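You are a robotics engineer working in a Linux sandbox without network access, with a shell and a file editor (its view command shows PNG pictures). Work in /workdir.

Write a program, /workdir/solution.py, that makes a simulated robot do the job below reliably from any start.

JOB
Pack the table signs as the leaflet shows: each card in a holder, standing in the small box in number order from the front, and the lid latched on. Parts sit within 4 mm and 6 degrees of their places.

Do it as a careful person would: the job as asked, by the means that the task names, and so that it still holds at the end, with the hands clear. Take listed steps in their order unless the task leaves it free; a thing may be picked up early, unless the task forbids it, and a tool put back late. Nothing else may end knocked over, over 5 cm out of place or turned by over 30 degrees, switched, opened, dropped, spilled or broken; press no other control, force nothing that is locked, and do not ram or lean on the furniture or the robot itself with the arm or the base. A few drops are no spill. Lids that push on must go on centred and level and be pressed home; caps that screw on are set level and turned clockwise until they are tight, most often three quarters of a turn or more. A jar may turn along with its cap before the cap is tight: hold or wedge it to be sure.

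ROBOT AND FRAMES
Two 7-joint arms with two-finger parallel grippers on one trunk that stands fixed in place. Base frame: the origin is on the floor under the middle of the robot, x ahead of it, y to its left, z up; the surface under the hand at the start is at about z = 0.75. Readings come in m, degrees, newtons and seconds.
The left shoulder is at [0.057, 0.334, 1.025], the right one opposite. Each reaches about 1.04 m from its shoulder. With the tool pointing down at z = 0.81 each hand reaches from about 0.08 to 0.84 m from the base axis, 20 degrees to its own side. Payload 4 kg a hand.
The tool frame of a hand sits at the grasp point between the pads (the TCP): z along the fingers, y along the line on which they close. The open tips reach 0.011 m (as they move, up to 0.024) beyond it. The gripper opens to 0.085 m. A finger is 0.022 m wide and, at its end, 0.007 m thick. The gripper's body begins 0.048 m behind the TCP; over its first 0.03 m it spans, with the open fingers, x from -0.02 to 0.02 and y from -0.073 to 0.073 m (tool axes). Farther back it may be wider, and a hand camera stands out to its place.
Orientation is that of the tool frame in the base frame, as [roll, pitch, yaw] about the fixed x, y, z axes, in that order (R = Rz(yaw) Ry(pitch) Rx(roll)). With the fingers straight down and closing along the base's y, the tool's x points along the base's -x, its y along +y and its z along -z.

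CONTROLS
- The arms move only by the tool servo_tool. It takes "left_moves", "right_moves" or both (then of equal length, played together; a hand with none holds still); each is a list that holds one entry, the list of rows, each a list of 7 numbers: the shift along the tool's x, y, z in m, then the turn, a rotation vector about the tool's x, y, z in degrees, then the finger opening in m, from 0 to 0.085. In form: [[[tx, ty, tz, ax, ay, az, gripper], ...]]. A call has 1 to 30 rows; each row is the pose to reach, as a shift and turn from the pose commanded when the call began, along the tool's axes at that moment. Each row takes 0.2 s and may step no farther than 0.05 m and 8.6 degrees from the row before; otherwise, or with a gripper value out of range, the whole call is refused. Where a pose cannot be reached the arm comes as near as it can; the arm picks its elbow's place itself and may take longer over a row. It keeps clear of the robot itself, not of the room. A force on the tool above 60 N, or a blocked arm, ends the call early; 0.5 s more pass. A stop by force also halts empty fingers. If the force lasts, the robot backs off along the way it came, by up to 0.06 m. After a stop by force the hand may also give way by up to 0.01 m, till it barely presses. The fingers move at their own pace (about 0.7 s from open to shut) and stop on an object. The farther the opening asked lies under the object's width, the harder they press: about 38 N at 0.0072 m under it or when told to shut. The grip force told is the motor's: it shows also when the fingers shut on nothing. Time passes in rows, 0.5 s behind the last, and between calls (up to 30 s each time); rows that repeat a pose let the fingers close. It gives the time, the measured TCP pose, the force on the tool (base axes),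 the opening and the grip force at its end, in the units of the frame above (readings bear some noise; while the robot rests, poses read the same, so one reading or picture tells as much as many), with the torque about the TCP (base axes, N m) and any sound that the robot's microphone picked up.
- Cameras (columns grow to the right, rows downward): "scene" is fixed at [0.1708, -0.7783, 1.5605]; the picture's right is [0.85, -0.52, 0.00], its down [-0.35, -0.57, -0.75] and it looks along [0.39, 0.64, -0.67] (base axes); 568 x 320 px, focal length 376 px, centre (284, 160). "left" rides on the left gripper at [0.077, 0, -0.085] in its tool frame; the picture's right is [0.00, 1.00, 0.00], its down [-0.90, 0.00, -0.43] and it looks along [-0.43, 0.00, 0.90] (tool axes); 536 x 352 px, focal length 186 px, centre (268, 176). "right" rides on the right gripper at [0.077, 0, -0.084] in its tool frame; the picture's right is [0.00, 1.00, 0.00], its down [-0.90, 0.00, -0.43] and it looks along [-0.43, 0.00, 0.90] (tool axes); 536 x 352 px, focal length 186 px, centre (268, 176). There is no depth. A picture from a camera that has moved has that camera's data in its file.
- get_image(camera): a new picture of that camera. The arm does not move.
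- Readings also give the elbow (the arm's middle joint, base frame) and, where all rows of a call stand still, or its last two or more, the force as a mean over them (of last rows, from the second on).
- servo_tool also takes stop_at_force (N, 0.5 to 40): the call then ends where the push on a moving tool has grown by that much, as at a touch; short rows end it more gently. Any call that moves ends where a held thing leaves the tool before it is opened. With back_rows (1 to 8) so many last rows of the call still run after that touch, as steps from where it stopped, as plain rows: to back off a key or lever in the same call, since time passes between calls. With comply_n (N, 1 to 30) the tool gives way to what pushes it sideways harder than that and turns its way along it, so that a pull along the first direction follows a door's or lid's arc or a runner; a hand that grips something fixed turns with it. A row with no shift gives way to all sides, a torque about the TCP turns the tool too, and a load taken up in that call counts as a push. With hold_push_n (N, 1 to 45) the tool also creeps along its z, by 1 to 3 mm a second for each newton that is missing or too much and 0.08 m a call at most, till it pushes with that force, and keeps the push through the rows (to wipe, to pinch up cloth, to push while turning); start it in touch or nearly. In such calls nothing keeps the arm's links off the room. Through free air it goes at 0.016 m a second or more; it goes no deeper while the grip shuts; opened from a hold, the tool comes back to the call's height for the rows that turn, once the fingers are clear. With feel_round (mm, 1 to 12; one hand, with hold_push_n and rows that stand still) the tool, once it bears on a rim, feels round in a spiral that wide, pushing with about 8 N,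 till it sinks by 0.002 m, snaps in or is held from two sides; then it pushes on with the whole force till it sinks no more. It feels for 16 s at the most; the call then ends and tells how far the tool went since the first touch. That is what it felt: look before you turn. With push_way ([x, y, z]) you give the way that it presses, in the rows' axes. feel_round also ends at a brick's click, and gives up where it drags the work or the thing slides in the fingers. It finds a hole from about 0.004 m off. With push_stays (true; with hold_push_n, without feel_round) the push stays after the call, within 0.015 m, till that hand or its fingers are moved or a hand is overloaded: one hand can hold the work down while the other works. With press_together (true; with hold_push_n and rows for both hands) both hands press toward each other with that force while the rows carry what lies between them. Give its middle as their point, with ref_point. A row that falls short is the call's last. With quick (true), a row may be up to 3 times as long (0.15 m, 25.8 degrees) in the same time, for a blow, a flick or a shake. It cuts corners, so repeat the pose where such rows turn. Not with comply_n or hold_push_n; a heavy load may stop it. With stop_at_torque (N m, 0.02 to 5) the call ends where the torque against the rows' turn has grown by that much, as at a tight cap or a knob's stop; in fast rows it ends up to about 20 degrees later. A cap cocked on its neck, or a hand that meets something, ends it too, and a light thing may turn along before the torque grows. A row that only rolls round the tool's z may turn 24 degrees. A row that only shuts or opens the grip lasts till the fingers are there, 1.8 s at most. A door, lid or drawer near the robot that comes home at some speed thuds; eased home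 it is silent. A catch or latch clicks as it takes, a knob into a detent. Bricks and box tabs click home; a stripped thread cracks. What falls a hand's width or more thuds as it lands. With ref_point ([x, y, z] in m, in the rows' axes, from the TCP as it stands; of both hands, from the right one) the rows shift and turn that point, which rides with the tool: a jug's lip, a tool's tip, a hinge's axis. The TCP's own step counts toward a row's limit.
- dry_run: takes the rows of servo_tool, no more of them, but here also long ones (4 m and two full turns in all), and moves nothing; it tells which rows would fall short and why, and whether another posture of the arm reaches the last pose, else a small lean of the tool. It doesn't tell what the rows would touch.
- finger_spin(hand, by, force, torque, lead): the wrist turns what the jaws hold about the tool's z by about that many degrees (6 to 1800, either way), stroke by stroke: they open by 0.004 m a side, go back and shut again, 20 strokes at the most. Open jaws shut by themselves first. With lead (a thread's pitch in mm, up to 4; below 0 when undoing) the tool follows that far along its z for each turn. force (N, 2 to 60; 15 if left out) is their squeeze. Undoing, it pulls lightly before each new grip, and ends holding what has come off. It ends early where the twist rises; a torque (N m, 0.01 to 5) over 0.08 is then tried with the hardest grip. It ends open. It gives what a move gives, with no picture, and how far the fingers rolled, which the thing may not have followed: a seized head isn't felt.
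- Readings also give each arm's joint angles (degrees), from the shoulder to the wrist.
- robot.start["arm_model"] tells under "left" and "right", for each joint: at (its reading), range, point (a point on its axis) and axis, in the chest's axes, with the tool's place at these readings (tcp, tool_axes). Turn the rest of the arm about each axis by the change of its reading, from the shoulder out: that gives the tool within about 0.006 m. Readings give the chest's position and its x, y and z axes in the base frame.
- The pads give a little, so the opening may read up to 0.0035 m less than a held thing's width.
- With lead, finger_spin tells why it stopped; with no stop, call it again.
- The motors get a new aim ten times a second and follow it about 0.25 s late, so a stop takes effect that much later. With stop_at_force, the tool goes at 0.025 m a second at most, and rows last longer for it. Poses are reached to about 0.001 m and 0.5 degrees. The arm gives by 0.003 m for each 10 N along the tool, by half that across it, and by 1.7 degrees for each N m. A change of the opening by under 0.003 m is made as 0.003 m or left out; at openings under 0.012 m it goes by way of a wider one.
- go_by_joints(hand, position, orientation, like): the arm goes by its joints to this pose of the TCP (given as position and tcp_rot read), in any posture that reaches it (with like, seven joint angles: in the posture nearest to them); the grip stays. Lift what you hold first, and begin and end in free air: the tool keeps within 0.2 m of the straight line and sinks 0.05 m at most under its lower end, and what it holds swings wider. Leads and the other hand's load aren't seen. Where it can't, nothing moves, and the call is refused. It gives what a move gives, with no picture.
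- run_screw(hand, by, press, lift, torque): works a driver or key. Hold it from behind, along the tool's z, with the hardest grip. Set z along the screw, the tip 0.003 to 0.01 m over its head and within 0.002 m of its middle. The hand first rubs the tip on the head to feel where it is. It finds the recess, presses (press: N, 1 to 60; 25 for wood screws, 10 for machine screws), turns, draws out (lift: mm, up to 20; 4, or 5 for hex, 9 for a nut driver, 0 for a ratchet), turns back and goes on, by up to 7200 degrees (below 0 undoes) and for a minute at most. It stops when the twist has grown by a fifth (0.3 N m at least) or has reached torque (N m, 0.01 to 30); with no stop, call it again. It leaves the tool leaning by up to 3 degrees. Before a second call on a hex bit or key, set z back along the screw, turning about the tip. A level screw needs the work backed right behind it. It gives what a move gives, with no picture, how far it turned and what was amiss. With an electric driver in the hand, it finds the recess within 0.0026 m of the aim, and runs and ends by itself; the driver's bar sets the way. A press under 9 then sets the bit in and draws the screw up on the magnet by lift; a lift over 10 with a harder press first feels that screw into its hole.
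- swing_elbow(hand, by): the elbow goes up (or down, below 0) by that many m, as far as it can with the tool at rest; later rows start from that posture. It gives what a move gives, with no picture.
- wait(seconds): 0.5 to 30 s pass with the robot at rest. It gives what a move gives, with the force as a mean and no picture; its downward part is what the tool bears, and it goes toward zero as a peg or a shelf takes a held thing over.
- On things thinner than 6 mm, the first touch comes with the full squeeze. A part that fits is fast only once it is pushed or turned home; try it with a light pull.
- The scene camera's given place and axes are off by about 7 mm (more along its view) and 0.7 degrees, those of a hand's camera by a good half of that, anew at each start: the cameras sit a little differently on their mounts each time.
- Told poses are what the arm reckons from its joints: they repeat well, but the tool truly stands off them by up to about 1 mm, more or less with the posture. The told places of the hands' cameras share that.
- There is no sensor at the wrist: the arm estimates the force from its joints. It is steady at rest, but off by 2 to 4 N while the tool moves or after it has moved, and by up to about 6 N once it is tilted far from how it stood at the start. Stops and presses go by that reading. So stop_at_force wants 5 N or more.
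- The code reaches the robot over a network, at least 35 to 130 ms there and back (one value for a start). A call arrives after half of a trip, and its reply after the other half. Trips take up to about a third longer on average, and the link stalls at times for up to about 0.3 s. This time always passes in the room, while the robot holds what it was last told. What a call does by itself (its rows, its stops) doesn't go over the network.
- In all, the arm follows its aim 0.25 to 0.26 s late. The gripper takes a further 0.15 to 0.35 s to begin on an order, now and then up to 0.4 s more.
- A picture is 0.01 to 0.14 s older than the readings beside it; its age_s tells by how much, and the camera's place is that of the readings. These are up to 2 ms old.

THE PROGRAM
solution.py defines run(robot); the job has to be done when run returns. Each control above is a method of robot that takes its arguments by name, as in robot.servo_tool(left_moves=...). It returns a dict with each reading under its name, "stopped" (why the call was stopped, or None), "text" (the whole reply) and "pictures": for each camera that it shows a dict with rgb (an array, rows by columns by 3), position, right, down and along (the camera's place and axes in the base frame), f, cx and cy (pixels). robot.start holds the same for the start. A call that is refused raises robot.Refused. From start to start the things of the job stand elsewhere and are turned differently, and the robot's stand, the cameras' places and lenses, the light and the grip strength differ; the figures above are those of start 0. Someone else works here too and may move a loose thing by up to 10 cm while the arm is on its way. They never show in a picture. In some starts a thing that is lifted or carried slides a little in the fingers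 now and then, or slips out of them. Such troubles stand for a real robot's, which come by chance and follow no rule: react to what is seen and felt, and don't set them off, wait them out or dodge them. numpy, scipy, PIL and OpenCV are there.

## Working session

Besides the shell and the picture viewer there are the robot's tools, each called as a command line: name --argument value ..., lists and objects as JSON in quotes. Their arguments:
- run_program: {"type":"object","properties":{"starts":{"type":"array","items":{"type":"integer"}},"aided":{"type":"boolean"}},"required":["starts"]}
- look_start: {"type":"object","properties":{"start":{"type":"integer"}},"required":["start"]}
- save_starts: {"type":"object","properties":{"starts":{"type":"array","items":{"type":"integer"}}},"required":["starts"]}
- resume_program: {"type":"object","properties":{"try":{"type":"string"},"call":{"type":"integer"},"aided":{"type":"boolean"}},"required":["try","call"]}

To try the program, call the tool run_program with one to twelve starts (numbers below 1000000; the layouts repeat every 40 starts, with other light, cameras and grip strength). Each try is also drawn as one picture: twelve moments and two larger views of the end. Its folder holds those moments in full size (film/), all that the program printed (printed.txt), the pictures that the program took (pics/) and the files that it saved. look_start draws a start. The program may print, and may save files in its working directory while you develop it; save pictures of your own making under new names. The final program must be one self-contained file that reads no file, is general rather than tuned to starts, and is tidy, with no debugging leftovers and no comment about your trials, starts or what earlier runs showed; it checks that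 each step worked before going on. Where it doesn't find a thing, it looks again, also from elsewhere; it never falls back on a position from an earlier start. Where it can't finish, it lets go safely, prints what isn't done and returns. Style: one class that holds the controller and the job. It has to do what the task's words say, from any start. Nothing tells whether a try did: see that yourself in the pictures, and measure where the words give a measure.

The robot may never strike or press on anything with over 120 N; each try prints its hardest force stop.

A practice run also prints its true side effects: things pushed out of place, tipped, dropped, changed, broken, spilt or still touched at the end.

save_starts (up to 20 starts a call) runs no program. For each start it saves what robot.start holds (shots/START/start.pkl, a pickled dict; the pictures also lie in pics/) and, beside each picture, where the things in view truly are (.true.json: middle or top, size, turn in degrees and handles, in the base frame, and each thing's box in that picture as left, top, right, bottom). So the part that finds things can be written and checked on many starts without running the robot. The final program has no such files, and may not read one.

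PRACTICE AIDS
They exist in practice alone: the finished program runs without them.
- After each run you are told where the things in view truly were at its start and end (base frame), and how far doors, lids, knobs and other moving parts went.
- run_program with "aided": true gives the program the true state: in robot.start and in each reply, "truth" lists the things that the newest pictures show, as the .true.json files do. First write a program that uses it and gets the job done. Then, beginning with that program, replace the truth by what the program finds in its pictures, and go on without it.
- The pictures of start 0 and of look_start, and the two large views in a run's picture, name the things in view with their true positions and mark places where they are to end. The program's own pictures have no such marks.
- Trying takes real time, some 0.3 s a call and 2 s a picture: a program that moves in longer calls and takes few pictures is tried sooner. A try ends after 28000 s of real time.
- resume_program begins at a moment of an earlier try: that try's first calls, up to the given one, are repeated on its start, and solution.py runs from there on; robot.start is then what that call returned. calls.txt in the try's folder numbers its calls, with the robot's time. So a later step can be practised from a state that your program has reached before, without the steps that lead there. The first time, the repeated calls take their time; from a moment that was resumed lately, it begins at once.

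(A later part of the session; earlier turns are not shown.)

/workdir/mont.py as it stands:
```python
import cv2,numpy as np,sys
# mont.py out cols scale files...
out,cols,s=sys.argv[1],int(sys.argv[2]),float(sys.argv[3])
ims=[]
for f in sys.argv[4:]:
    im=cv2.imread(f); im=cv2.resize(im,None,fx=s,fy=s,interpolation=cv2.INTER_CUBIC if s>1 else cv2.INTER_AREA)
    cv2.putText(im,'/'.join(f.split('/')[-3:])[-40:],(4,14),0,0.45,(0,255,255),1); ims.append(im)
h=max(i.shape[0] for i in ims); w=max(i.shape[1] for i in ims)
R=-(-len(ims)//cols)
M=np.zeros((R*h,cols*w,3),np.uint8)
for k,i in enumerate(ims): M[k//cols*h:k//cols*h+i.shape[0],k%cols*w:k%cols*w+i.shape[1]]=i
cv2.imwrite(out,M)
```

View /workdir/v/m.png

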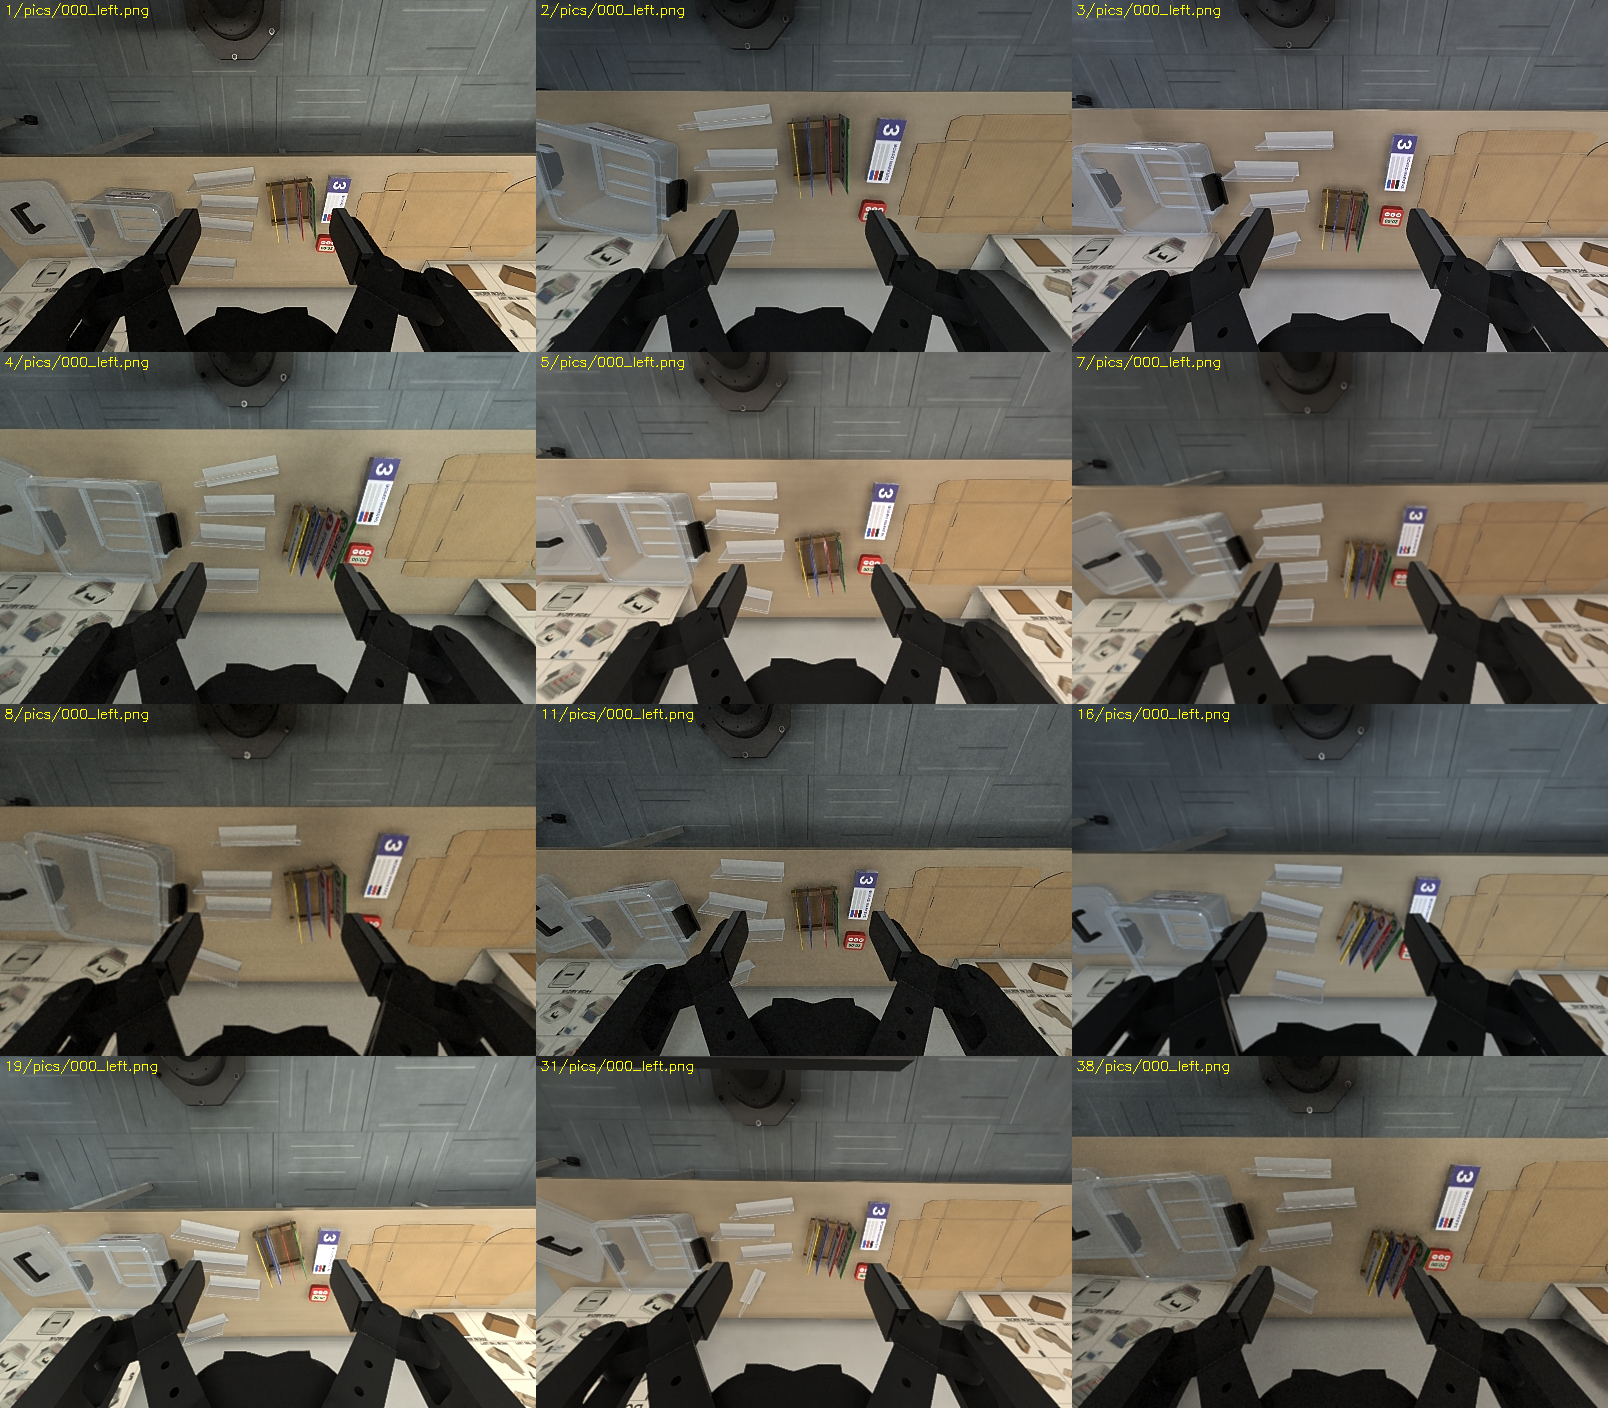

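View /workdir/v/m2.png

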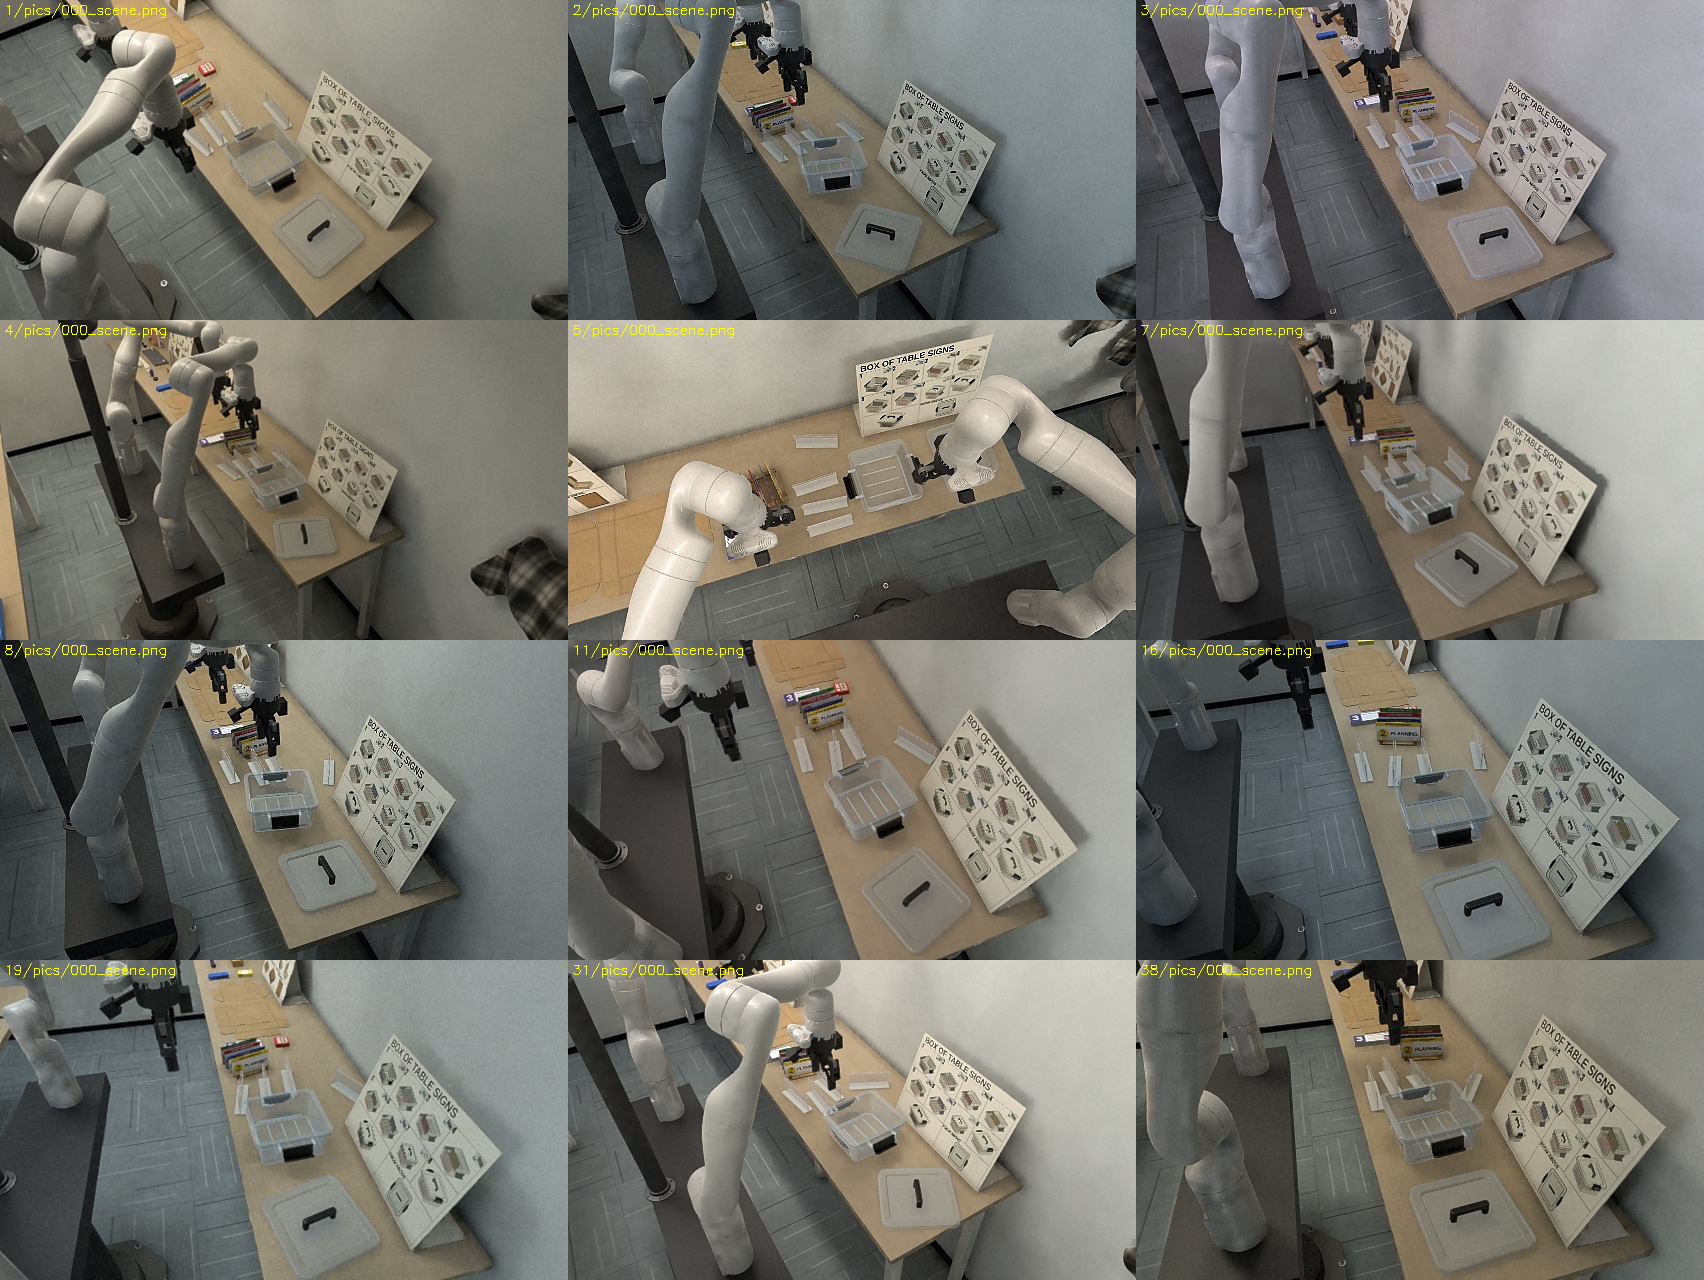

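```bash
cd /workdir; mkdir -p dev; cat > dev/base.py <<'E'
import numpy as np, cv2, pickle, time
from scipy.spatial.transform import Rotation as Rot

def rz(d):
    c,s=np.cos(np.radians(d)),np.sin(np.radians(d))
    return np.array([[c,-s,0],[s,c,0],[0,0,1.]])
def ry(d): return Rot.from_euler('y',d,degrees=True).as_matrix()
def rx(d): return Rot.from_euler('x',d,degrees=True).as_matrix()
DOWN=np.diag([-1.,1,-1])
def down(yaw=0,pitch=0,roll=0):
    """pitch>0: fingers lean forward (along the yawed x)"""
    return rz(yaw)@rx(roll)@ry(-pitch)@DOWN

class B:
    def __init__(s,robot):
        s.r=robot; s.last=robot.start; s.state=dict(robot.start); s.n=0
        s.grip={h:min(0.085,robot.start[h+'_finger_gap']) for h in('left','right')}
    def note(s,rep):
        s.last=rep; s.state.update({k:v for k,v in rep.items() if v is not None}); return rep
    def pose(s,h):
        return np.array(s.state[h+'_position'],float),Rot.from_euler('xyz',s.state[h+'_tcp_rot'],degrees=True).as_matrix()
    def rows(s,h,p,R,grip,step,turn,hold=0):
        p0,R0=s.pose(h)
        d=R0.T@(np.array(p)-p0); rv=Rot.from_matrix(R0.T@R).as_rotvec(degrees=True)
        n=max(1,int(np.ceil(np.linalg.norm(d)/step)),int(np.ceil(np.linalg.norm(rv)/turn)))
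        out=[[*(d*k/n),*(rv*k/n),grip] for k in range(1,n+1)]
        return [[float(v) for v in r] for r in out+[out[-1]]*hold]
    def move(s,h,p=None,R=None,grip=None,step=0.04,turn=8,hold=0,**kw):
        p0,R0=s.pose(h)
        p=p0 if p is None else np.array(p,float); R=R0 if R is None else R
        if grip is not None: s.grip[h]=grip
        while True:
            rows=s.rows(h,p,R,s.grip[h],step,turn,hold)
            rep=s.note(s.r.servo_tool(**{h+'_moves':[rows[:30]]},**kw))
            if rep['stopped']: print('STOP',h,rep['stopped'])
            if len(rows)<=30 or rep['stopped']: break
        q,Q=s.pose(h)
        print(f"mv {h} to {np.round(p,4)} err {np.round((q-p)*1000,1)} {np.degrees(Rot.from_matrix(Q.T@R).magnitude()):.1f} F {s.state[h+'_force']} gap {s.state[h+'_finger_gap']} gf {s.state[h+'_grip_force']} j {s.state[h+'_joint angles']} t {s.state['time_s']}")
        return rep
    def snap(s,cam,name=None):
        rep=s.note(s.r.get_image(camera=cam)); pic=rep['pictures'][cam]
        s.n+=1
        pickle.dump(dict(pic=pic,truth=rep.get('truth'),state={k:v for k,v in s.state.items() if k not in('pictures',)}),open(f'snap_{s.n:03d}_{name or cam}.pkl','wb'))
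        return pic
    def things(s,name):
        return [t for t in s.r.start['truth'] if t['name'].startswith(name)]
E
cat > dev/e1.py <<'E'
def run(robot):
    b=B(robot)
    print(type(robot.start['truth']), str(robot.start['truth'])[:600])
    print([m for m in dir(robot) if not m.startswith('_')])
    # leaflet
    for (x,y,z) in [(0.60,-0.29,0.92),(0.675,-0.19,0.935),(0.675,-0.30,0.935),(0.675,-0.40,0.935),(0.645,-0.40,0.865),(0.645,-0.29,0.875)]:
        rep=b.move('right',(x,y,z),down(0,40),hold=1)
        print(rep.keys(), list(rep['pictures']))
        b.snap('right')
    print(rep['text'])
    b.move('right',(0.55,-0.29,0.95),down(0,0))
    b.move('right',(0.5,-0.376,0.87),down(0,0),hold=1); b.snap('right')
    b.move('right',(0.54,-0.086,0.92),down(0,0),hold=1); b.snap('right')
    b.move('right',(0.40,-0.086,0.84),down(0,35),hold=1); b.snap('right')
    b.move('right',(0.5,-0.2,0.92),down(0,0))
    b.move('right',(0.56,-0.2,0.87),down(0,0),hold=1); b.snap('right')
    b.move('right',(0.5,-0.3,1.0),down(0,0))
    b.move('left',(0.535,0.312,0.88),down(-10,0),hold=1); b.snap('left')
    b.move('left',(0.535,0.22,0.88),down(-10,0),hold=1); b.snap('left')
    b.move('left',(0.535,0.40,0.88),down(-10,0),hold=1); b.snap('left')
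    b.move('left',(0.45,0.137,0.87),down(0,0),hold=1); b.snap('left')
    b.move('left',(0.42,0.137,0.87),down(-90,0),hold=1); b.snap('left')
    b.move('left',(0.411,0.18,0.80),down(-90,30),hold=1); b.snap('left')
    b.move('left',(0.42,0.18,0.95),down(-90,0),hold=1)
E
cat dev/base.py dev/e1.py > solution.py
```

```text
(no output)
```

run_program --starts '[0]' --aided true

```text
start 0: the program ran to its end; ended at 39 s after 36 calls; force stops 0; side effects: none; picture: runs/004_start0/film.png
truly, at the start (base frame, m): small clear box middle [0.541, -0.086, 0.797], turned -88.0 degrees; lid with the black handle middle [0.522, -0.376, 0.769], turned 48.0 degrees; acrylic sign holder middle [0.411, 0.137, 0.781], turned -90.0 degrees; red table card middle [0.538, 0.329, 0.791], turned -10.0 degrees; acrylic sign holder middle [0.51, 0.138, 0.781], turned -88.0 degrees; yellow table card middle [0.528, 0.27, 0.791], turned -10.0 degrees; acrylic sign holder middle [0.58, 0.132, 0.781], turned -93.0 degrees; green table card middle [0.543, 0.359, 0.791], turned -10.0 degrees; acrylic sign holder middle [0.701, 0.138, 0.781], turned -62.0 degrees; blue table card middle [0.532, 0.296, 0.791], turned -10.0 degrees; right latch of the small box middle [0.545, -0.2, 0.81], turned to 158.0 degrees (shut 0.0, open 158.0); left latch of the small box middle [0.537, 0.027, 0.81], turned to 158.0 degrees (shut 0.0, open 158.0); card rack middle [0.535, 0.312, 0.76], turned -10.0 degrees; marker pack middle [0.465, 0.435, 0.759], turned -3.0 degrees; red timer middle [0.615, 0.435, 0.759], turned -95.0 degrees; table sign leaflet middle [0.759, -0.29, 0.895], turned -90.0 degrees
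truly, at the end (base frame, m): small clear box middle [0.541, -0.086, 0.797], turned -88.0 degrees; lid with the black handle middle [0.522, -0.376, 0.769], turned 48.0 degrees; acrylic sign holder middle [0.411, 0.137, 0.781], turned -90.0 degrees; red table card middle [0.538, 0.329, 0.791], turned -10.0 degrees; acrylic sign holder middle [0.51, 0.138, 0.781], turned -88.0 degrees; yellow table card middle [0.528, 0.27, 0.791], turned -10.0 degrees; acrylic sign holder middle [0.58, 0.132, 0.781], turned -93.0 degrees; green table card middle [0.543, 0.359, 0.791], turned -10.0 degrees; acrylic sign holder middle [0.701, 0.138, 0.781], turned -62.0 degrees; blue table card middle [0.532, 0.296, 0.791], turned -10.0 degrees; right latch of the small box middle [0.545, -0.2, 0.81], turned to 158.0 degrees (shut 0.0, open 158.0); left latch of the small box middle [0.537, 0.027, 0.81], turned to 158.0 degrees (shut 0.0, open 158.0); card rack middle [0.535, 0.312, 0.76], turned -10.0 degrees; table sign leaflet middle [0.759, -0.29, 0.895], turned -90.0 degrees
truly, parts that move: right latch of the small box turns from 0 (shut) to 158 (open) degrees: 158 at the start, 158 to 158 on the way, 158 at the end; left latch of the small box turns from 0 (shut) to 158 (open) degrees: 158 at the start, 158 to 158 on the way, 158 at the end; brown kit box inner wall turns from 90 (shut) to 0 (open) degrees: -0 at the start, -0 to -0 on the way, -0 at the end; brown kit box wall top turns from 90 (shut) to 0 (open) degrees: -0 at the start, -0 to -0 on the way, -0 at the end
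ght_force: [-1.1, -1.0, 0.4]
right_wrist_torque: [0.18, -0.28, -0.04]
right_finger_gap: 0.0853
right_grip_force: 0.1
right_joint angles: [19.9, 33.0, 19.3, 117.0, 32.4, -10.4, 138.8]
right_elbow: [0.2791, -0.257, 1.377]
right joints allow a turn about the tool's z of: [360.0, -130.0]
chest position: [-0.0001, -0.0002, 1.025]
chest axes: [[1.0, 0.0001, 0.0], [-0.0001, 1.0, 0.0], [0.0, 0.0, 1.0]]
mv right to [ 0.55 -0.29  0.95] err [ 0.1 -0.1 -0.1] 0.4 F [-1.0, -0.7, -1.4] gap 0.0853 gf 0.0 j [-12.0, 32.0, -26.9, 85.1, 15.4, 66.3, 162.5] t 12.4
mv right to [ 0.5   -0.376  0.87 ] err [-0.7  0.4 -0.2] 0.3 F [-1.3, 0.4, 0.6] gap 0.0853 gf 0.1 j [-28.8, 34.6, -34.0, 101.4, 23.7, 51.5, 164.4] t 13.9
mv right to [ 0.54  -0.086  0.92 ] err [ 0.2  0.6 -0.1] 0.2 F [-0.6, 0.1, 0.3] gap 0.0853 gf 0.0 j [8.5, 41.7, -34.1, 76.6, 23.5, 68.9, 135.7] t 16.4
mv right to [ 0.4   -0.086  0.84 ] err [0.7 0.1 0. ] 0.1 F [-1.0, -0.7, -1.1] gap 0.0853 gf 0.1 j [46.8, 29.4, -12.0, 133.9, 96.9, 34.6, 32.2] t 19.3
mv right to [ 0.5  -0.2   0.92] err [-0.5 -0.9  0.4] 0.4 F [-1.6, 0.4, -1.0] gap 0.0853 gf 0.1 j [-16.1, 37.7, -52.3, 93.9, 32.0, 64.6, 135.2] t 22.0
mv right to [ 0.56 -0.2   0.87] err [ 0.1  0.  -0.1] 0.4 F [-0.2, -0.5, -1.0] gap 0.0853 gf 0.0 j [-11.4, 47.1, -47.4, 85.6, 37.2, 63.9, 136.6] t 23.1
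mv right to [ 0.5 -0.3  1. ] err [-1.2  0.   0. ] 0.3 F [0.0, 0.3, 0.0] gap 0.0853 gf 0.2 j [-32.5, 30.7, -57.3, 89.1, 26.3, 74.6, 151.6] t 24.9
mv left to [0.535 0.312 0.88 ] err [-0.3 -0.1 -0.7] 0.2 F [1.9, -3.0, -2.6] gap 0.0853 gf 0.1 j [-33.8, 50.7, -65.8, 93.4, 48.9, 69.4, 147.0] t 26.8
mv left to [0.535 0.22  0.88 ] err [ 0.3 -0.7  0.5] 0.3 F [1.3, -1.2, -1.1] gap 0.0853 gf 0.1 j [-21.5, 50.5, -63.8, 91.1, 48.0, 69.1, 137.9] t 28.2
mv left to [0.535 0.4   0.88 ] err [-0.7  1.4  0.5] 0.1 F [1.4, -1.5, -3.5] gap 0.0853 gf 0.0 j [-44.4, 51.4, -66.5, 92.5, 49.6, 70.3, 157.6] t 30.0
mv left to [0.45  0.137 0.87 ] err [ 0.1 -0.4  0.9] 0.3 F [0.4, -3.5, 0.5] gap 0.0853 gf 0.1 j [-11.3, 44.9, -61.6, 102.2, 44.9, 61.3, 113.0] t 32.2
mv left to [0.42  0.137 0.87 ] err [ 0.9  0.1 -0.9] 0.4 F [1.3, -2.3, -2.4] gap 0.0853 gf 0.0 j [-14.8, 75.5, -101.8, 107.1, 72.7, 96.9, 175.4] t 35.5
mv left to [0.411 0.18  0.8  ] err [  3.4 -18.7  30.5] 13.0 F [1.4, -2.6, 0.0] gap 0.0853 gf 0.1 j [-18.2, 107.6, -131.4, 119.4, 88.4, 117.4, 175.1] t 37.0
mv left to [0.42 0.18 0.95] err [ 0.7 -0.8  0.6] 0.1 F [1.7, -4.5, -3.0] gap 0.0853 gf 0.2 j [-17.1, 76.4, -118.7, 103.4, 68.4, 113.6, 175.6] t 38.5
```

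```bash
cd /workdir; ls -R runs/004_start0 | head -80; cat runs/004_start0/printed.txt | cut -c1-600 | head -50; cat runs/004_start0/calls.txt | cut -c1-200 | head
```

```text
runs/004_start0:
calls.txt
film
film.png
pics
printed.txt
snap_001_right.pkl
snap_002_right.pkl
snap_003_right.pkl
snap_004_right.pkl
snap_005_right.pkl
snap_006_right.pkl
snap_007_right.pkl
snap_008_right.pkl
snap_009_right.pkl
snap_010_right.pkl
snap_011_left.pkl
snap_012_left.pkl
snap_013_left.pkl
snap_014_left.pkl
snap_015_left.pkl
snap_016_left.pkl
solution.py

runs/004_start0/film:
00_0s.png
01_6s.png
02_6s.png
03_12s.png
04_19s.png
05_19s.png
06_25s.png
07_25s.png
08_30s.png
09_36s.png
10_36s.png
11_39s.png

runs/004_start0/pics:
000_left.json
000_left.png
000_right.json
000_right.png
000_scene.json
000_scene.png
002_right.json
002_right.png
004_right.json
004_right.png
007_right.json
007_right.png
009_right.json
009_right.png
011_right.json
011_right.png
013_right.json
013_right.png
017_right.json
017_right.png
019_right.json
019_right.png
022_right.json
022_right.png
025_right.json
025_right.png
029_left.json
029_left.png
031_left.json
031_left.png
034_left.json
034_left.png
036_left.json
036_left.png
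039_left.json
039_left.png
041_left.json
041_left.png
<class 'list'> [{'name': 'small clear box', 'centre': [0.541, -0.086, 0.797], 'size': [0.222, 0.208, 0.095], 'yaw': -88.0, 'tilt': 0, 'foot_top_z': [0.75, 0.845]}, {'name': 'lid with the black handle', 'centre': [0.522, -0.376, 0.769], 'size': [0.206, 0.218, 0.038], 'yaw': 48.0, 'tilt': 0, 'foot_top_z': [0.75, 0.788]}, {'name': 'acrylic sign holder', 'centre': [0.411, 0.137, 0.781], 'size': [0.148, 0.036, 0.062], 'yaw': -90.0, 'tilt': 0, 'foot_top_z': [0.75, 0.812]}, {'name': 'red table card', 'centre': [0.538, 0.329, 0.791], 'size': [0.14, 0.002, 0.07], 'yaw': -10.0, 'tilt': 3, 'foot_top_z': 
['Refused', 'start']
mv right to [ 0.6  -0.29  0.92] err [-0.1 -0.1 -0.1] 0.2 F [0.3, -0.6, 0.1] gap 0.0853 gf 0.1 j [30.2, 24.3, 31.0, 123.0, 60.3, -9.7, 111.1] t 3.0
dict_keys(['stopped', 'text', 'time_s', 'left_position', 'left_tcp_rot', 'left_force', 'left_wrist_torque', 'left_finger_gap', 'left_grip_force', 'left_joint angles', 'left_elbow', 'right_position', 'right_tcp_rot', 'right_force', 'right_wrist_torque', 'right_finger_gap', 'right_grip_force', 'right_joint angles', 'right_elbow', "right joints allow a turn about the tool's z of", 'chest position', 'chest axes', 'truth', 'pictures']) []
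mv right to [ 0.675 -0.19   0.935] err [-0.5 -0.3  0.2] 0.3 F [-1.4, 0.1, -0.4] gap 0.0853 gf 0.0 j [17.0, 30.2, -1.9, 103.1, 56.5, 15.1, 110.3] t 4.6
dict_keys(['stopped', 'text', 'time_s', 'left_position', 'left_tcp_rot', 'left_force', 'left_wrist_torque', 'left_finger_gap', 'left_grip_force', 'left_joint angles', 'left_elbow', 'right_position', 'right_tcp_rot', 'right_force', 'right_wrist_torque', 'right_finger_gap', 'right_grip_force', 'right_joint angles', 'right_elbow', "right joints allow a turn about the tool's z of", 'chest position', 'chest axes', 'truth', 'pictures']) []
mv right to [ 0.675 -0.3    0.935] err [0.6 0.3 0. ] 0.3 F [-1.8, -1.5, 0.3] gap 0.0853 gf 0.1 j [-1.9, 28.4, -8.1, 107.5, 57.4, 7.4, 121.4] t 6.1
dict_keys(['stopped', 'text', 'time_s', 'left_position', 'left_tcp_rot', 'left_force', 'left_wrist_torque', 'left_finger_gap', 'left_grip_force', 'left_joint angles', 'left_elbow', 'right_position', 'right_tcp_rot', 'right_force', 'right_wrist_torque', 'right_finger_gap', 'right_grip_force', 'right_joint angles', 'right_elbow', "right joints allow a turn about the tool's z of", 'chest position', 'chest axes', 'truth', 'pictures']) []
mv right to [ 0.675 -0.4    0.935] err [0.2 0.  0.3] 0.2 F [-1.3, 1.1, 0.4] gap 0.0853 gf 0.1 j [-29.3, 31.7, -28.2, 105.8, 55.4, 9.6, 137.8] t 7.5
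dict_keys(['stopped', 'text', 'time_s', 'left_position', 'left_tcp_rot', 'left_force', 'left_wrist_torque', 'left_finger_gap', 'left_grip_force', 'left_joint angles', 'left_elbow', 'right_position', 'right_tcp_rot', 'right_force', 'right_wrist_torque', 'right_finger_gap', 'right_grip_force', 'right_joint angles', 'right_elbow', "right joints allow a turn about the tool's z of", 'chest position', 'chest axes', 'truth', 'pictures']) []
mv right to [ 0.645 -0.4    0.865] err [-0.3 -0.9 -0.7] 0.2 F [-2.0, -0.2, -0.1] gap 0.0853 gf 0.1 j [-5.6, 33.9, 6.9, 116.1, 47.8, -13.9, 139.3] t 9.0
dict_keys(['stopped', 'text', 'time_s', 'left_position', 'left_tcp_rot', 'left_force', 'left_wrist_torque', 'left_finger_gap', 'left_grip_force', 'left_joint angles', 'left_elbow', 'right_position', 'right_tcp_rot', 'right_force', 'right_wrist_torque', 'right_finger_gap', 'right_grip_force', 'right_joint angles', 'right_elbow', "right joints allow a turn about the tool's z of", 'chest position', 'chest axes', 'truth', 'pictures']) []
mv right to [ 0.645 -0.29   0.875] err [0.4 0.9 0.1] 0.3 F [-1.1, -1.0, 0.4] gap 0.0853 gf 0.1 j [19.9, 33.0, 19.3, 117.0, 32.4, -10.4, 138.8] t 10.3
dict_keys(['stopped', 'text', 'time_s', 'left_position', 'left_tcp_rot', 'left_force', 'left_wrist_torque', 'left_finger_gap', 'left_grip_force', 'left_joint angles', 'left_elbow', 'right_position', 'right_tcp_rot', 'right_force', 'right_wrist_torque', 'right_finger_gap', 'right_grip_force', 'right_joint angles', 'right_elbow', "right joints allow a turn about the tool's z of", 'chest position', 'chest axes', 'truth', 'pictures']) []
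time_s: 10.3
left_position: [0.4903, 0.3173, 1.0981]
left_tcp_rot: [180.0, 0.1, -179.9]
left_force: [1.1, -2.2, -3.1]
left_wrist_torque: [0.34, 0.22, 0.02]
left_finger_gap: 0.0853
left_grip_force: 0.1
left_joint angles: [-40.3, 32.9, -76.1, 76.3, 32.0, 94.1, 149.2]
left_elbow: [0.2239, 0.482, 1.382]
right_position: [0.6454, -0.2891, 0.8751]
right_tcp_rot: [-179.8, 40.2, -179.8]
right_force: [-1.1, -1.0, 0.4]
right_wrist_torque: [0.18, -0.28, -0.04]
right_finger_gap: 0.0853
right_grip_force: 0.1
right_joint angles: [19.9, 33.0, 19.3, 117.0, 32.4, -10.4, 138.8]
right_elbow: [0.2791, -0.257, 1.377]
right joints allow a turn about the tool's z of: [360.0, -130.0]
chest position: [-0.0001, -0.0002, 1.025]
chest axes: [[1.0, 0.0001, 0.0], [-0.0001, 1.0, 0.0], [0.0, 0.0, 1.0]]
mv right to [ 0.55 -0.29  0.95] err [ 0.1 -0.1 -0.1] 0.4 F [-1.0, -0.7, -1.4] gap 0.0853 gf 0.0 j [-12.0, 32.0, -26.9, 85.1, 15.4, 66.3, 162.5] t 12.4
mv right to [ 0.5   -0.376  0.87 ] err [-0.7  0.4 -0.2] 0.3 F [-1.3, 0.4, 0.6] gap 0.0853 gf 0.1 j [-28.8, 34.6, -34.0, 101.4, 23.7, 51.5, 164.4] t 13.9
mv right to [ 0.54  -0.086  0.92 ] err [ 0.2  0.6 -0.1] 0.2 F [-0.6, 0.1, 0.3] gap 0.0853 gf 0.0 j [8.5, 41.7, -34.1, 76.6, 23.5, 68.9, 135.7] t 16.4
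mv right to [ 0.4   -0.086  0.84 ] err [0.7 0.1 0. ] 0.1 F [-1.0, -0.7, -1.1] gap 0.0853 gf 0.1 j [46.8, 29.4, -12.0, 133.9, 96.9, 34.6, 32.2] t 19.3
mv right to [ 0.5  -0.2   0.92] err [-0.5 -0.9  0.4] 0.4 F [-1.6, 0.4, -1.0] gap 0.0853 gf 0.1 j [-16.1, 37.7, -52.3, 93.9, 32.0, 64.6, 135.2] t 22.0
mv right to [ 0.56 -0.2   0.87] err [ 0.1  0.  -0.1] 0.4 F [-0.2, -0.5, -1.0] gap 0.0853 gf 0.0 j [-11.4, 47.1, -47.4, 85.6, 37.2, 63.9, 136.6] t 23.1
mv right to [ 0.5 -0.3  1. ] err [-1.2  0.   0. ] 0.3 F [0.0, 0.3, 0.0] gap 0.0853 gf 0.2 j [-32.5, 30.7, -57.3, 89.1, 26.3, 74.6, 151.6] t 24.9
mv left to [0.535 0.312 0.88 ] err [-0.3 -0.1 -0.7] 0.2 F [1.9, -3.0, -2.6] gap 0.0853 gf 0.1 j [-33.8, 50.7, -65.8, 93.4, 48.9, 69.4, 147.0] t 26.8
mv left to [0.535 0.22  0.88 ] err [ 0.3 -0.7  0.5] 0.3 F [1.3, -1.2, -1.1] gap 0.0853 gf 0.1 j [-21.5, 50.5, -63.8, 91.1, 48.0, 69.1, 137.9] t 28.2
mv left to [0.535 0.4   0.88 ] err [-0.7  1.4  0.5] 0.1 F [1.4, -1.5, -3.5] gap 0.0853 gf 0.0 j [-44.4, 51.4, -66.5, 92.5, 49.6, 70.3, 157.6] t 30.0
mv left to [0.45  0.137 0.87 ] err [ 0.1 -0.4  0.9] 0.3 F [0.4, -3.5, 0.5] gap 0.0853 gf 0.1 j [-11.3, 44.9, -61.6, 102.2, 44.9, 61.3, 113.0] t 32.2
mv left to [0.42  0.137 0.87 ] err [ 0.9  0.1 -0.9] 0.4 F [1.3, -2.3, -2.4] gap 0.0853 gf 0.0 j [-14.8, 75.5, -101.8, 107.1, 72.7, 96.9, 175.4] t 35.5
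mv left to [0.411 0.18  0.8  ] err [  3.4 -18.7  30.5] 13.0 F [1.4, -2.6, 0.0] gap 0.0853 gf 0.1 j [-18.2, 107.6, -131.4, 119.4, 88.4, 117.4, 175.1] t 37.0
mv left to [0.42 0.18 0.95] err [ 0.7 -0.8  0.6] 0.1 F [1.7, -4.5, -3.0] gap 0.0853 gf 0.2 j [-17.1, 76.4, -118.7, 103.4, 68.4, 113.6, 175.6] t 38.5
1 3.0 s servo_tool
2 3.0 s get_image
3 4.6 s servo_tool
4 4.6 s get_image
5 6.1 s servo_tool
6 6.2 s get_image
7 7.5 s servo_tool
8 7.6 s get_image
9 9.0 s servo_tool
10 9.0 s get_image
```

```bash
cd /workdir; cat > rot.py <<'E'
import cv2,numpy as np,sys
out,cols,s=sys.argv[1],int(sys.argv[2]),float(sys.argv[3])
ims=[]
for f in sys.argv[4:]:
    im=cv2.imread(f)[:260][::-1,::-1]; im=cv2.resize(im,None,fx=s,fy=s,interpolation=cv2.INTER_CUBIC)
    im=np.clip(im*1.4,0,255).astype(np.uint8)
    ims.append(im)
h=max(i.shape[0] for i in ims); w=max(i.shape[1] for i in ims)
R=-(-len(ims)//cols)
M=np.zeros((R*h,cols*w,3),np.uint8)
for k,i in enumerate(ims): M[k//cols*h:k//cols*h+i.shape[0],k%cols*w:k%cols*w+i.shape[1]]=i
cv2.imwrite(out,M)
E
P=runs/004_start0/pics; python3 rot.py v/m.png 1 3 $P/004_right.png $P/009_right.png;  python3 rot.py v/m2.png 1 3 $P/007_right.png $P/013_right.png
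```

```text
(no output)
```

View /workdir/v/m.png

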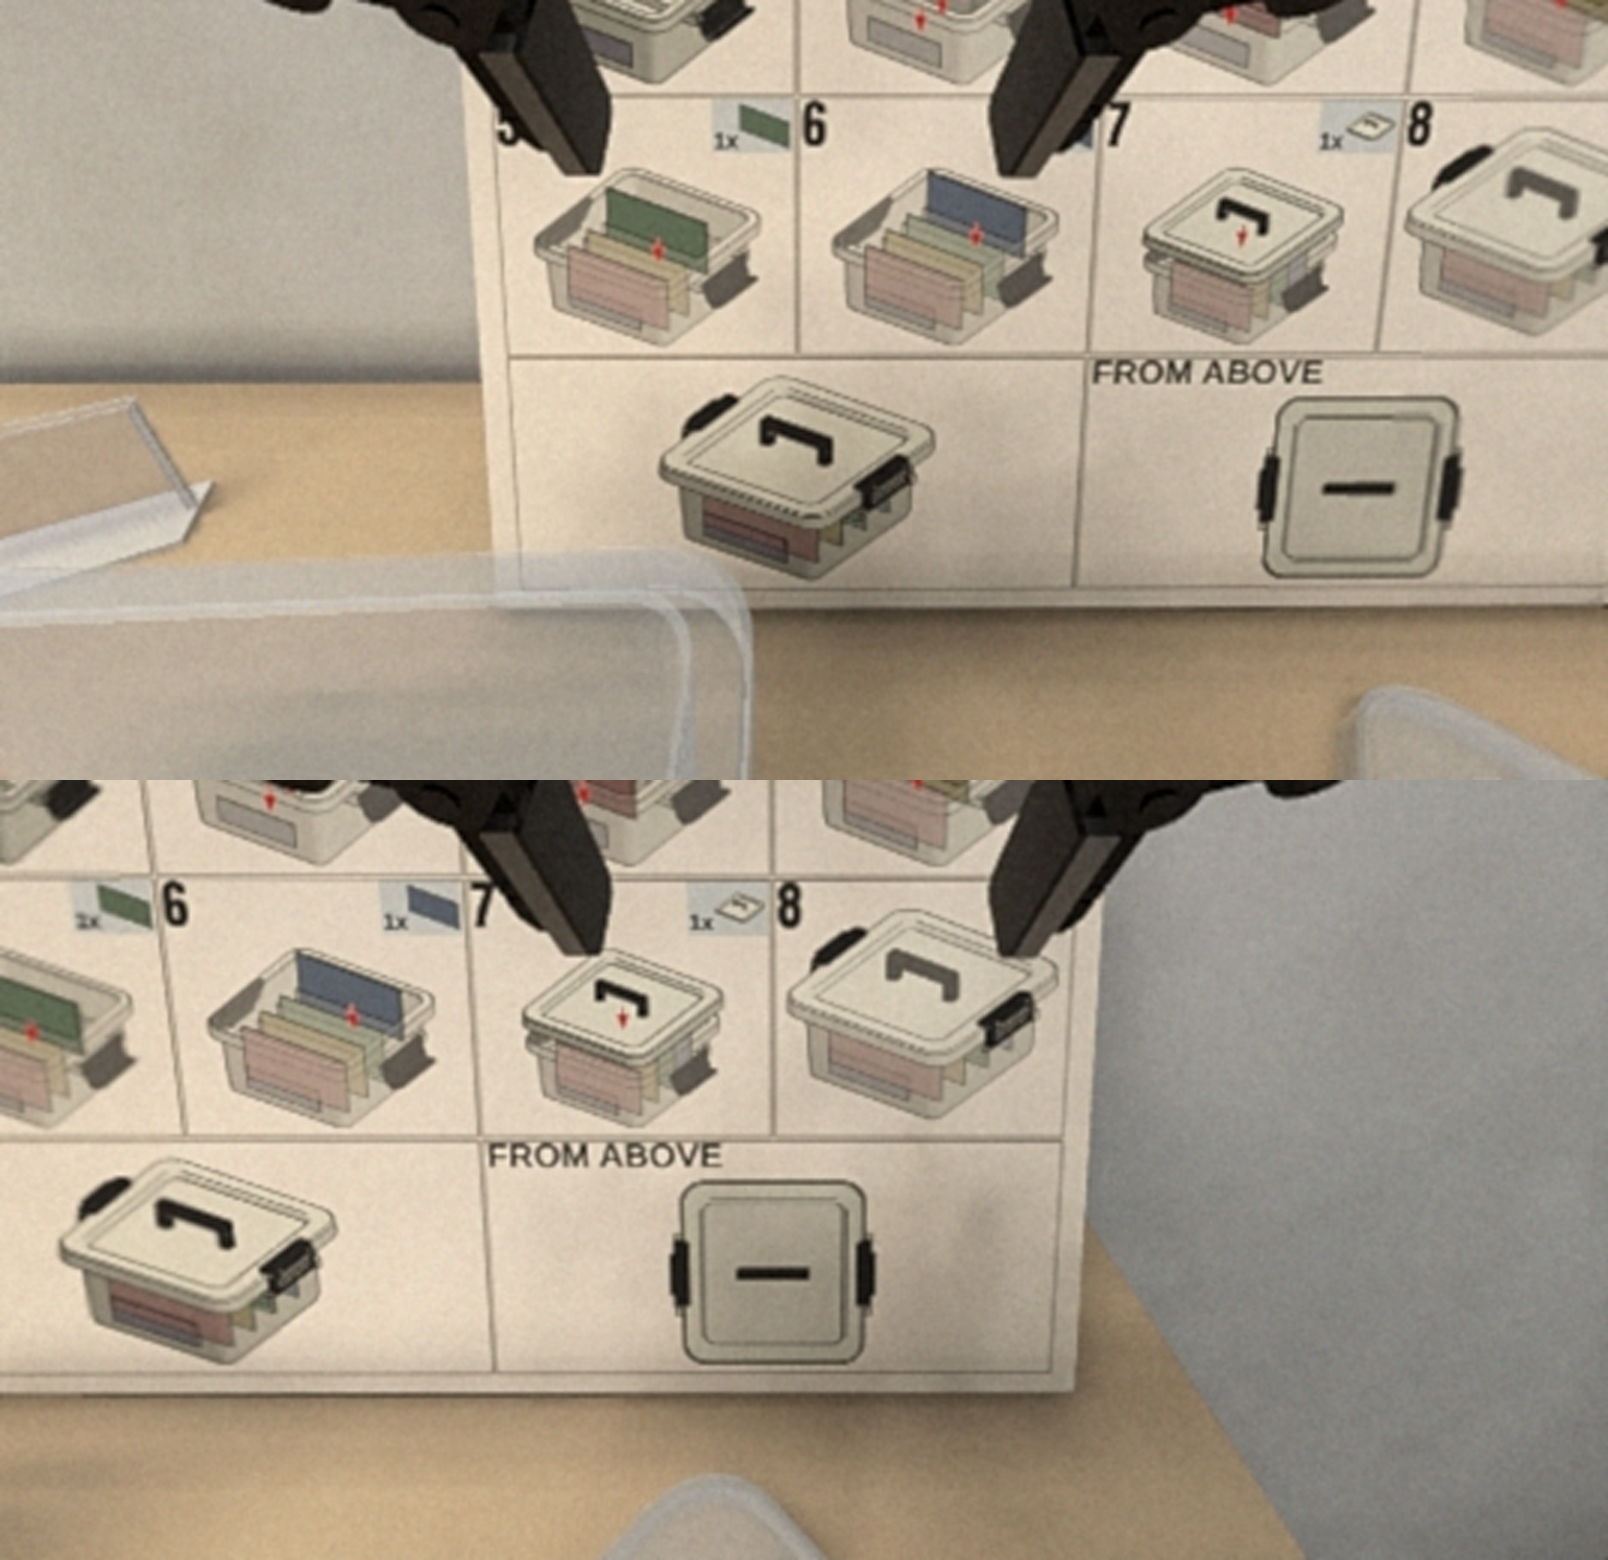

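View /workdir/v/m2.png

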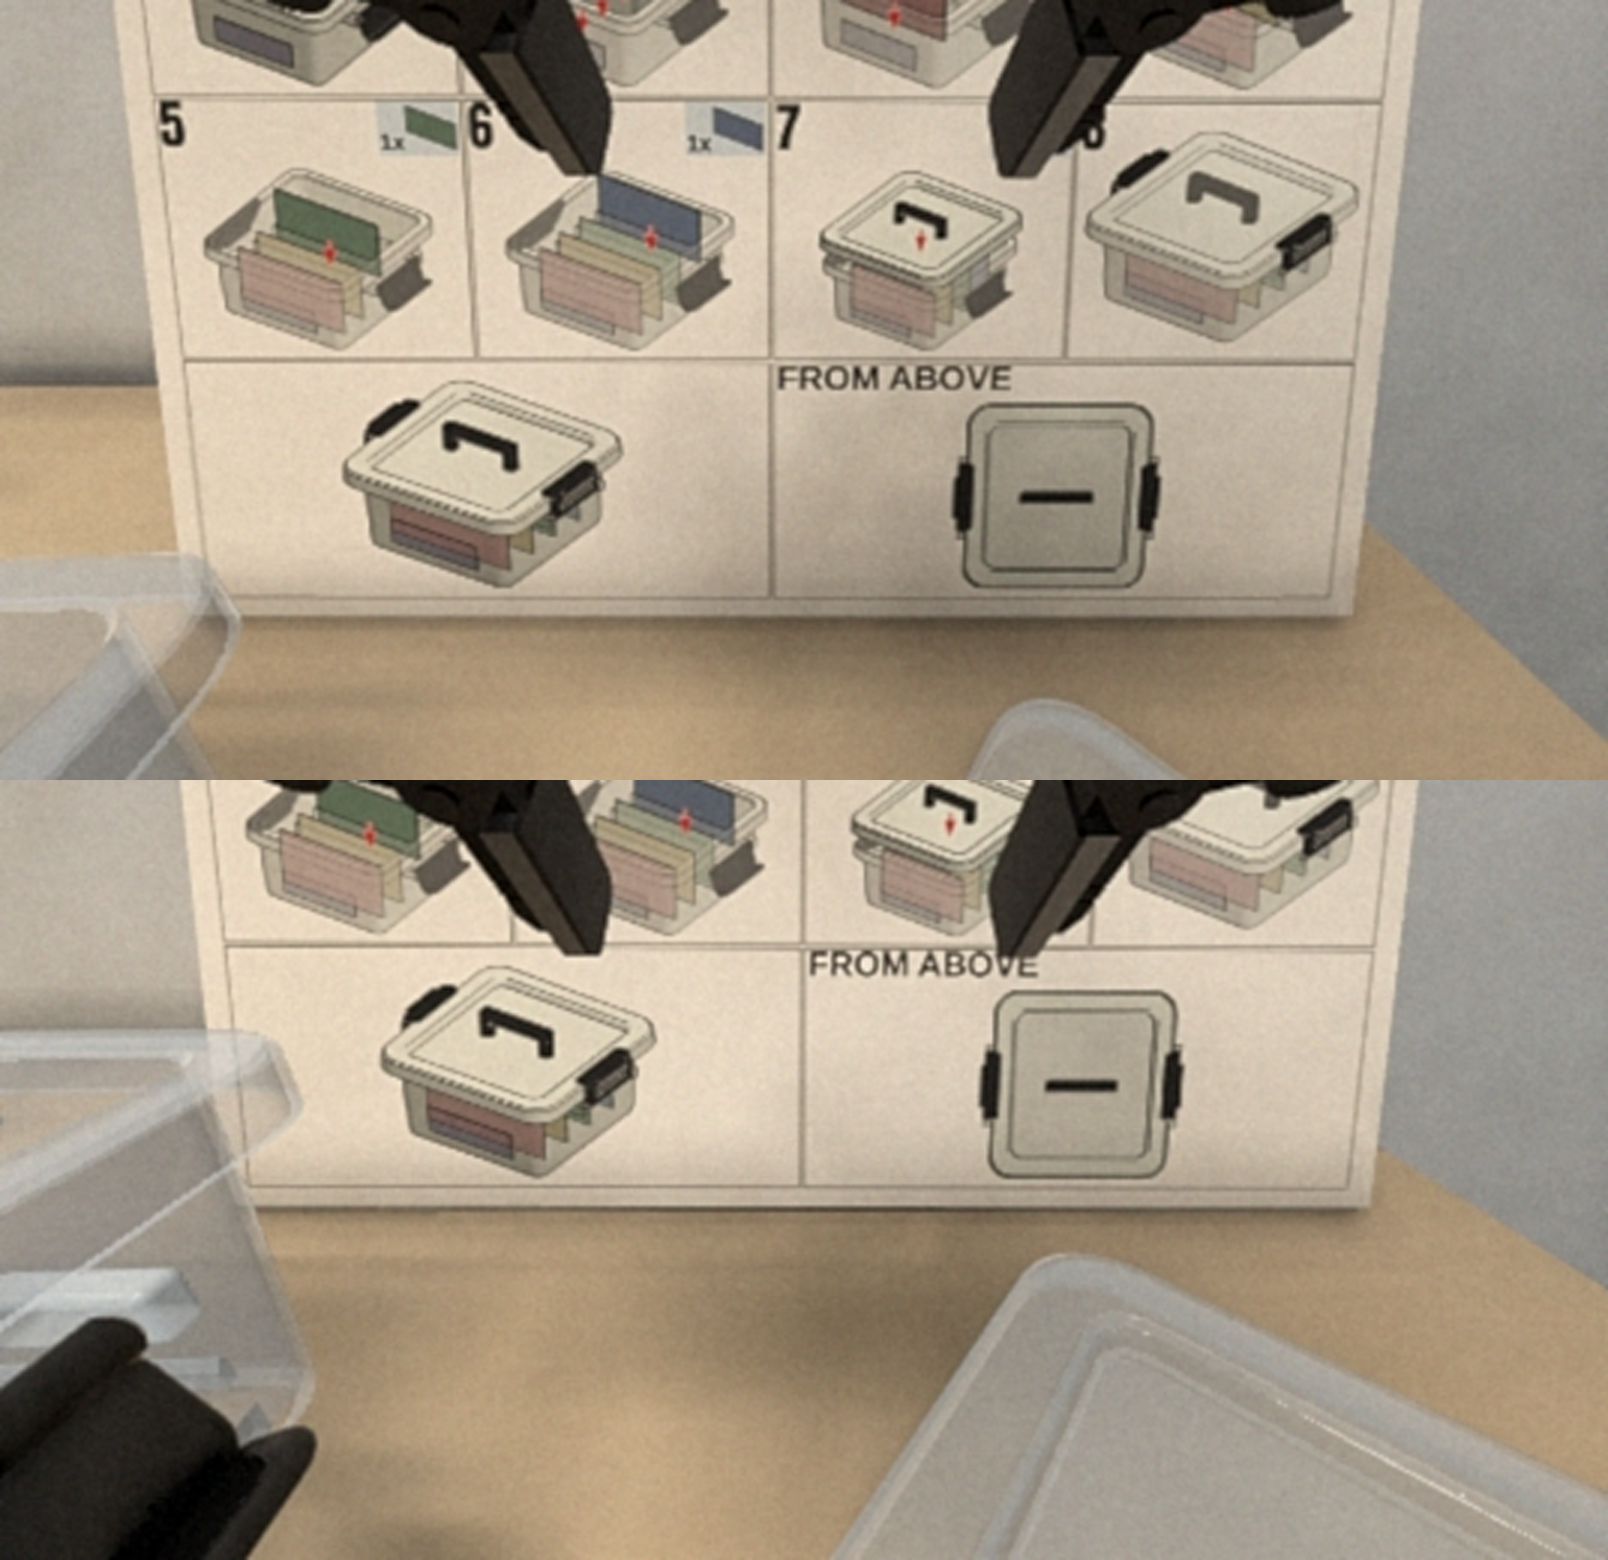

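```bash
cd /workdir; P=runs/004_start0/pics; python3 mont.py v/m.png 2 1.8 $P/017_right.png $P/019_right.png $P/022_right.png $P/025_right.png;  python3 mont.py v/m2.png 2 1.8 $P/029_left.png $P/031_left.png $P/034_left.png $P/036_left.png $P/039_left.png $P/041_left.png
```

```text
(no output)
```

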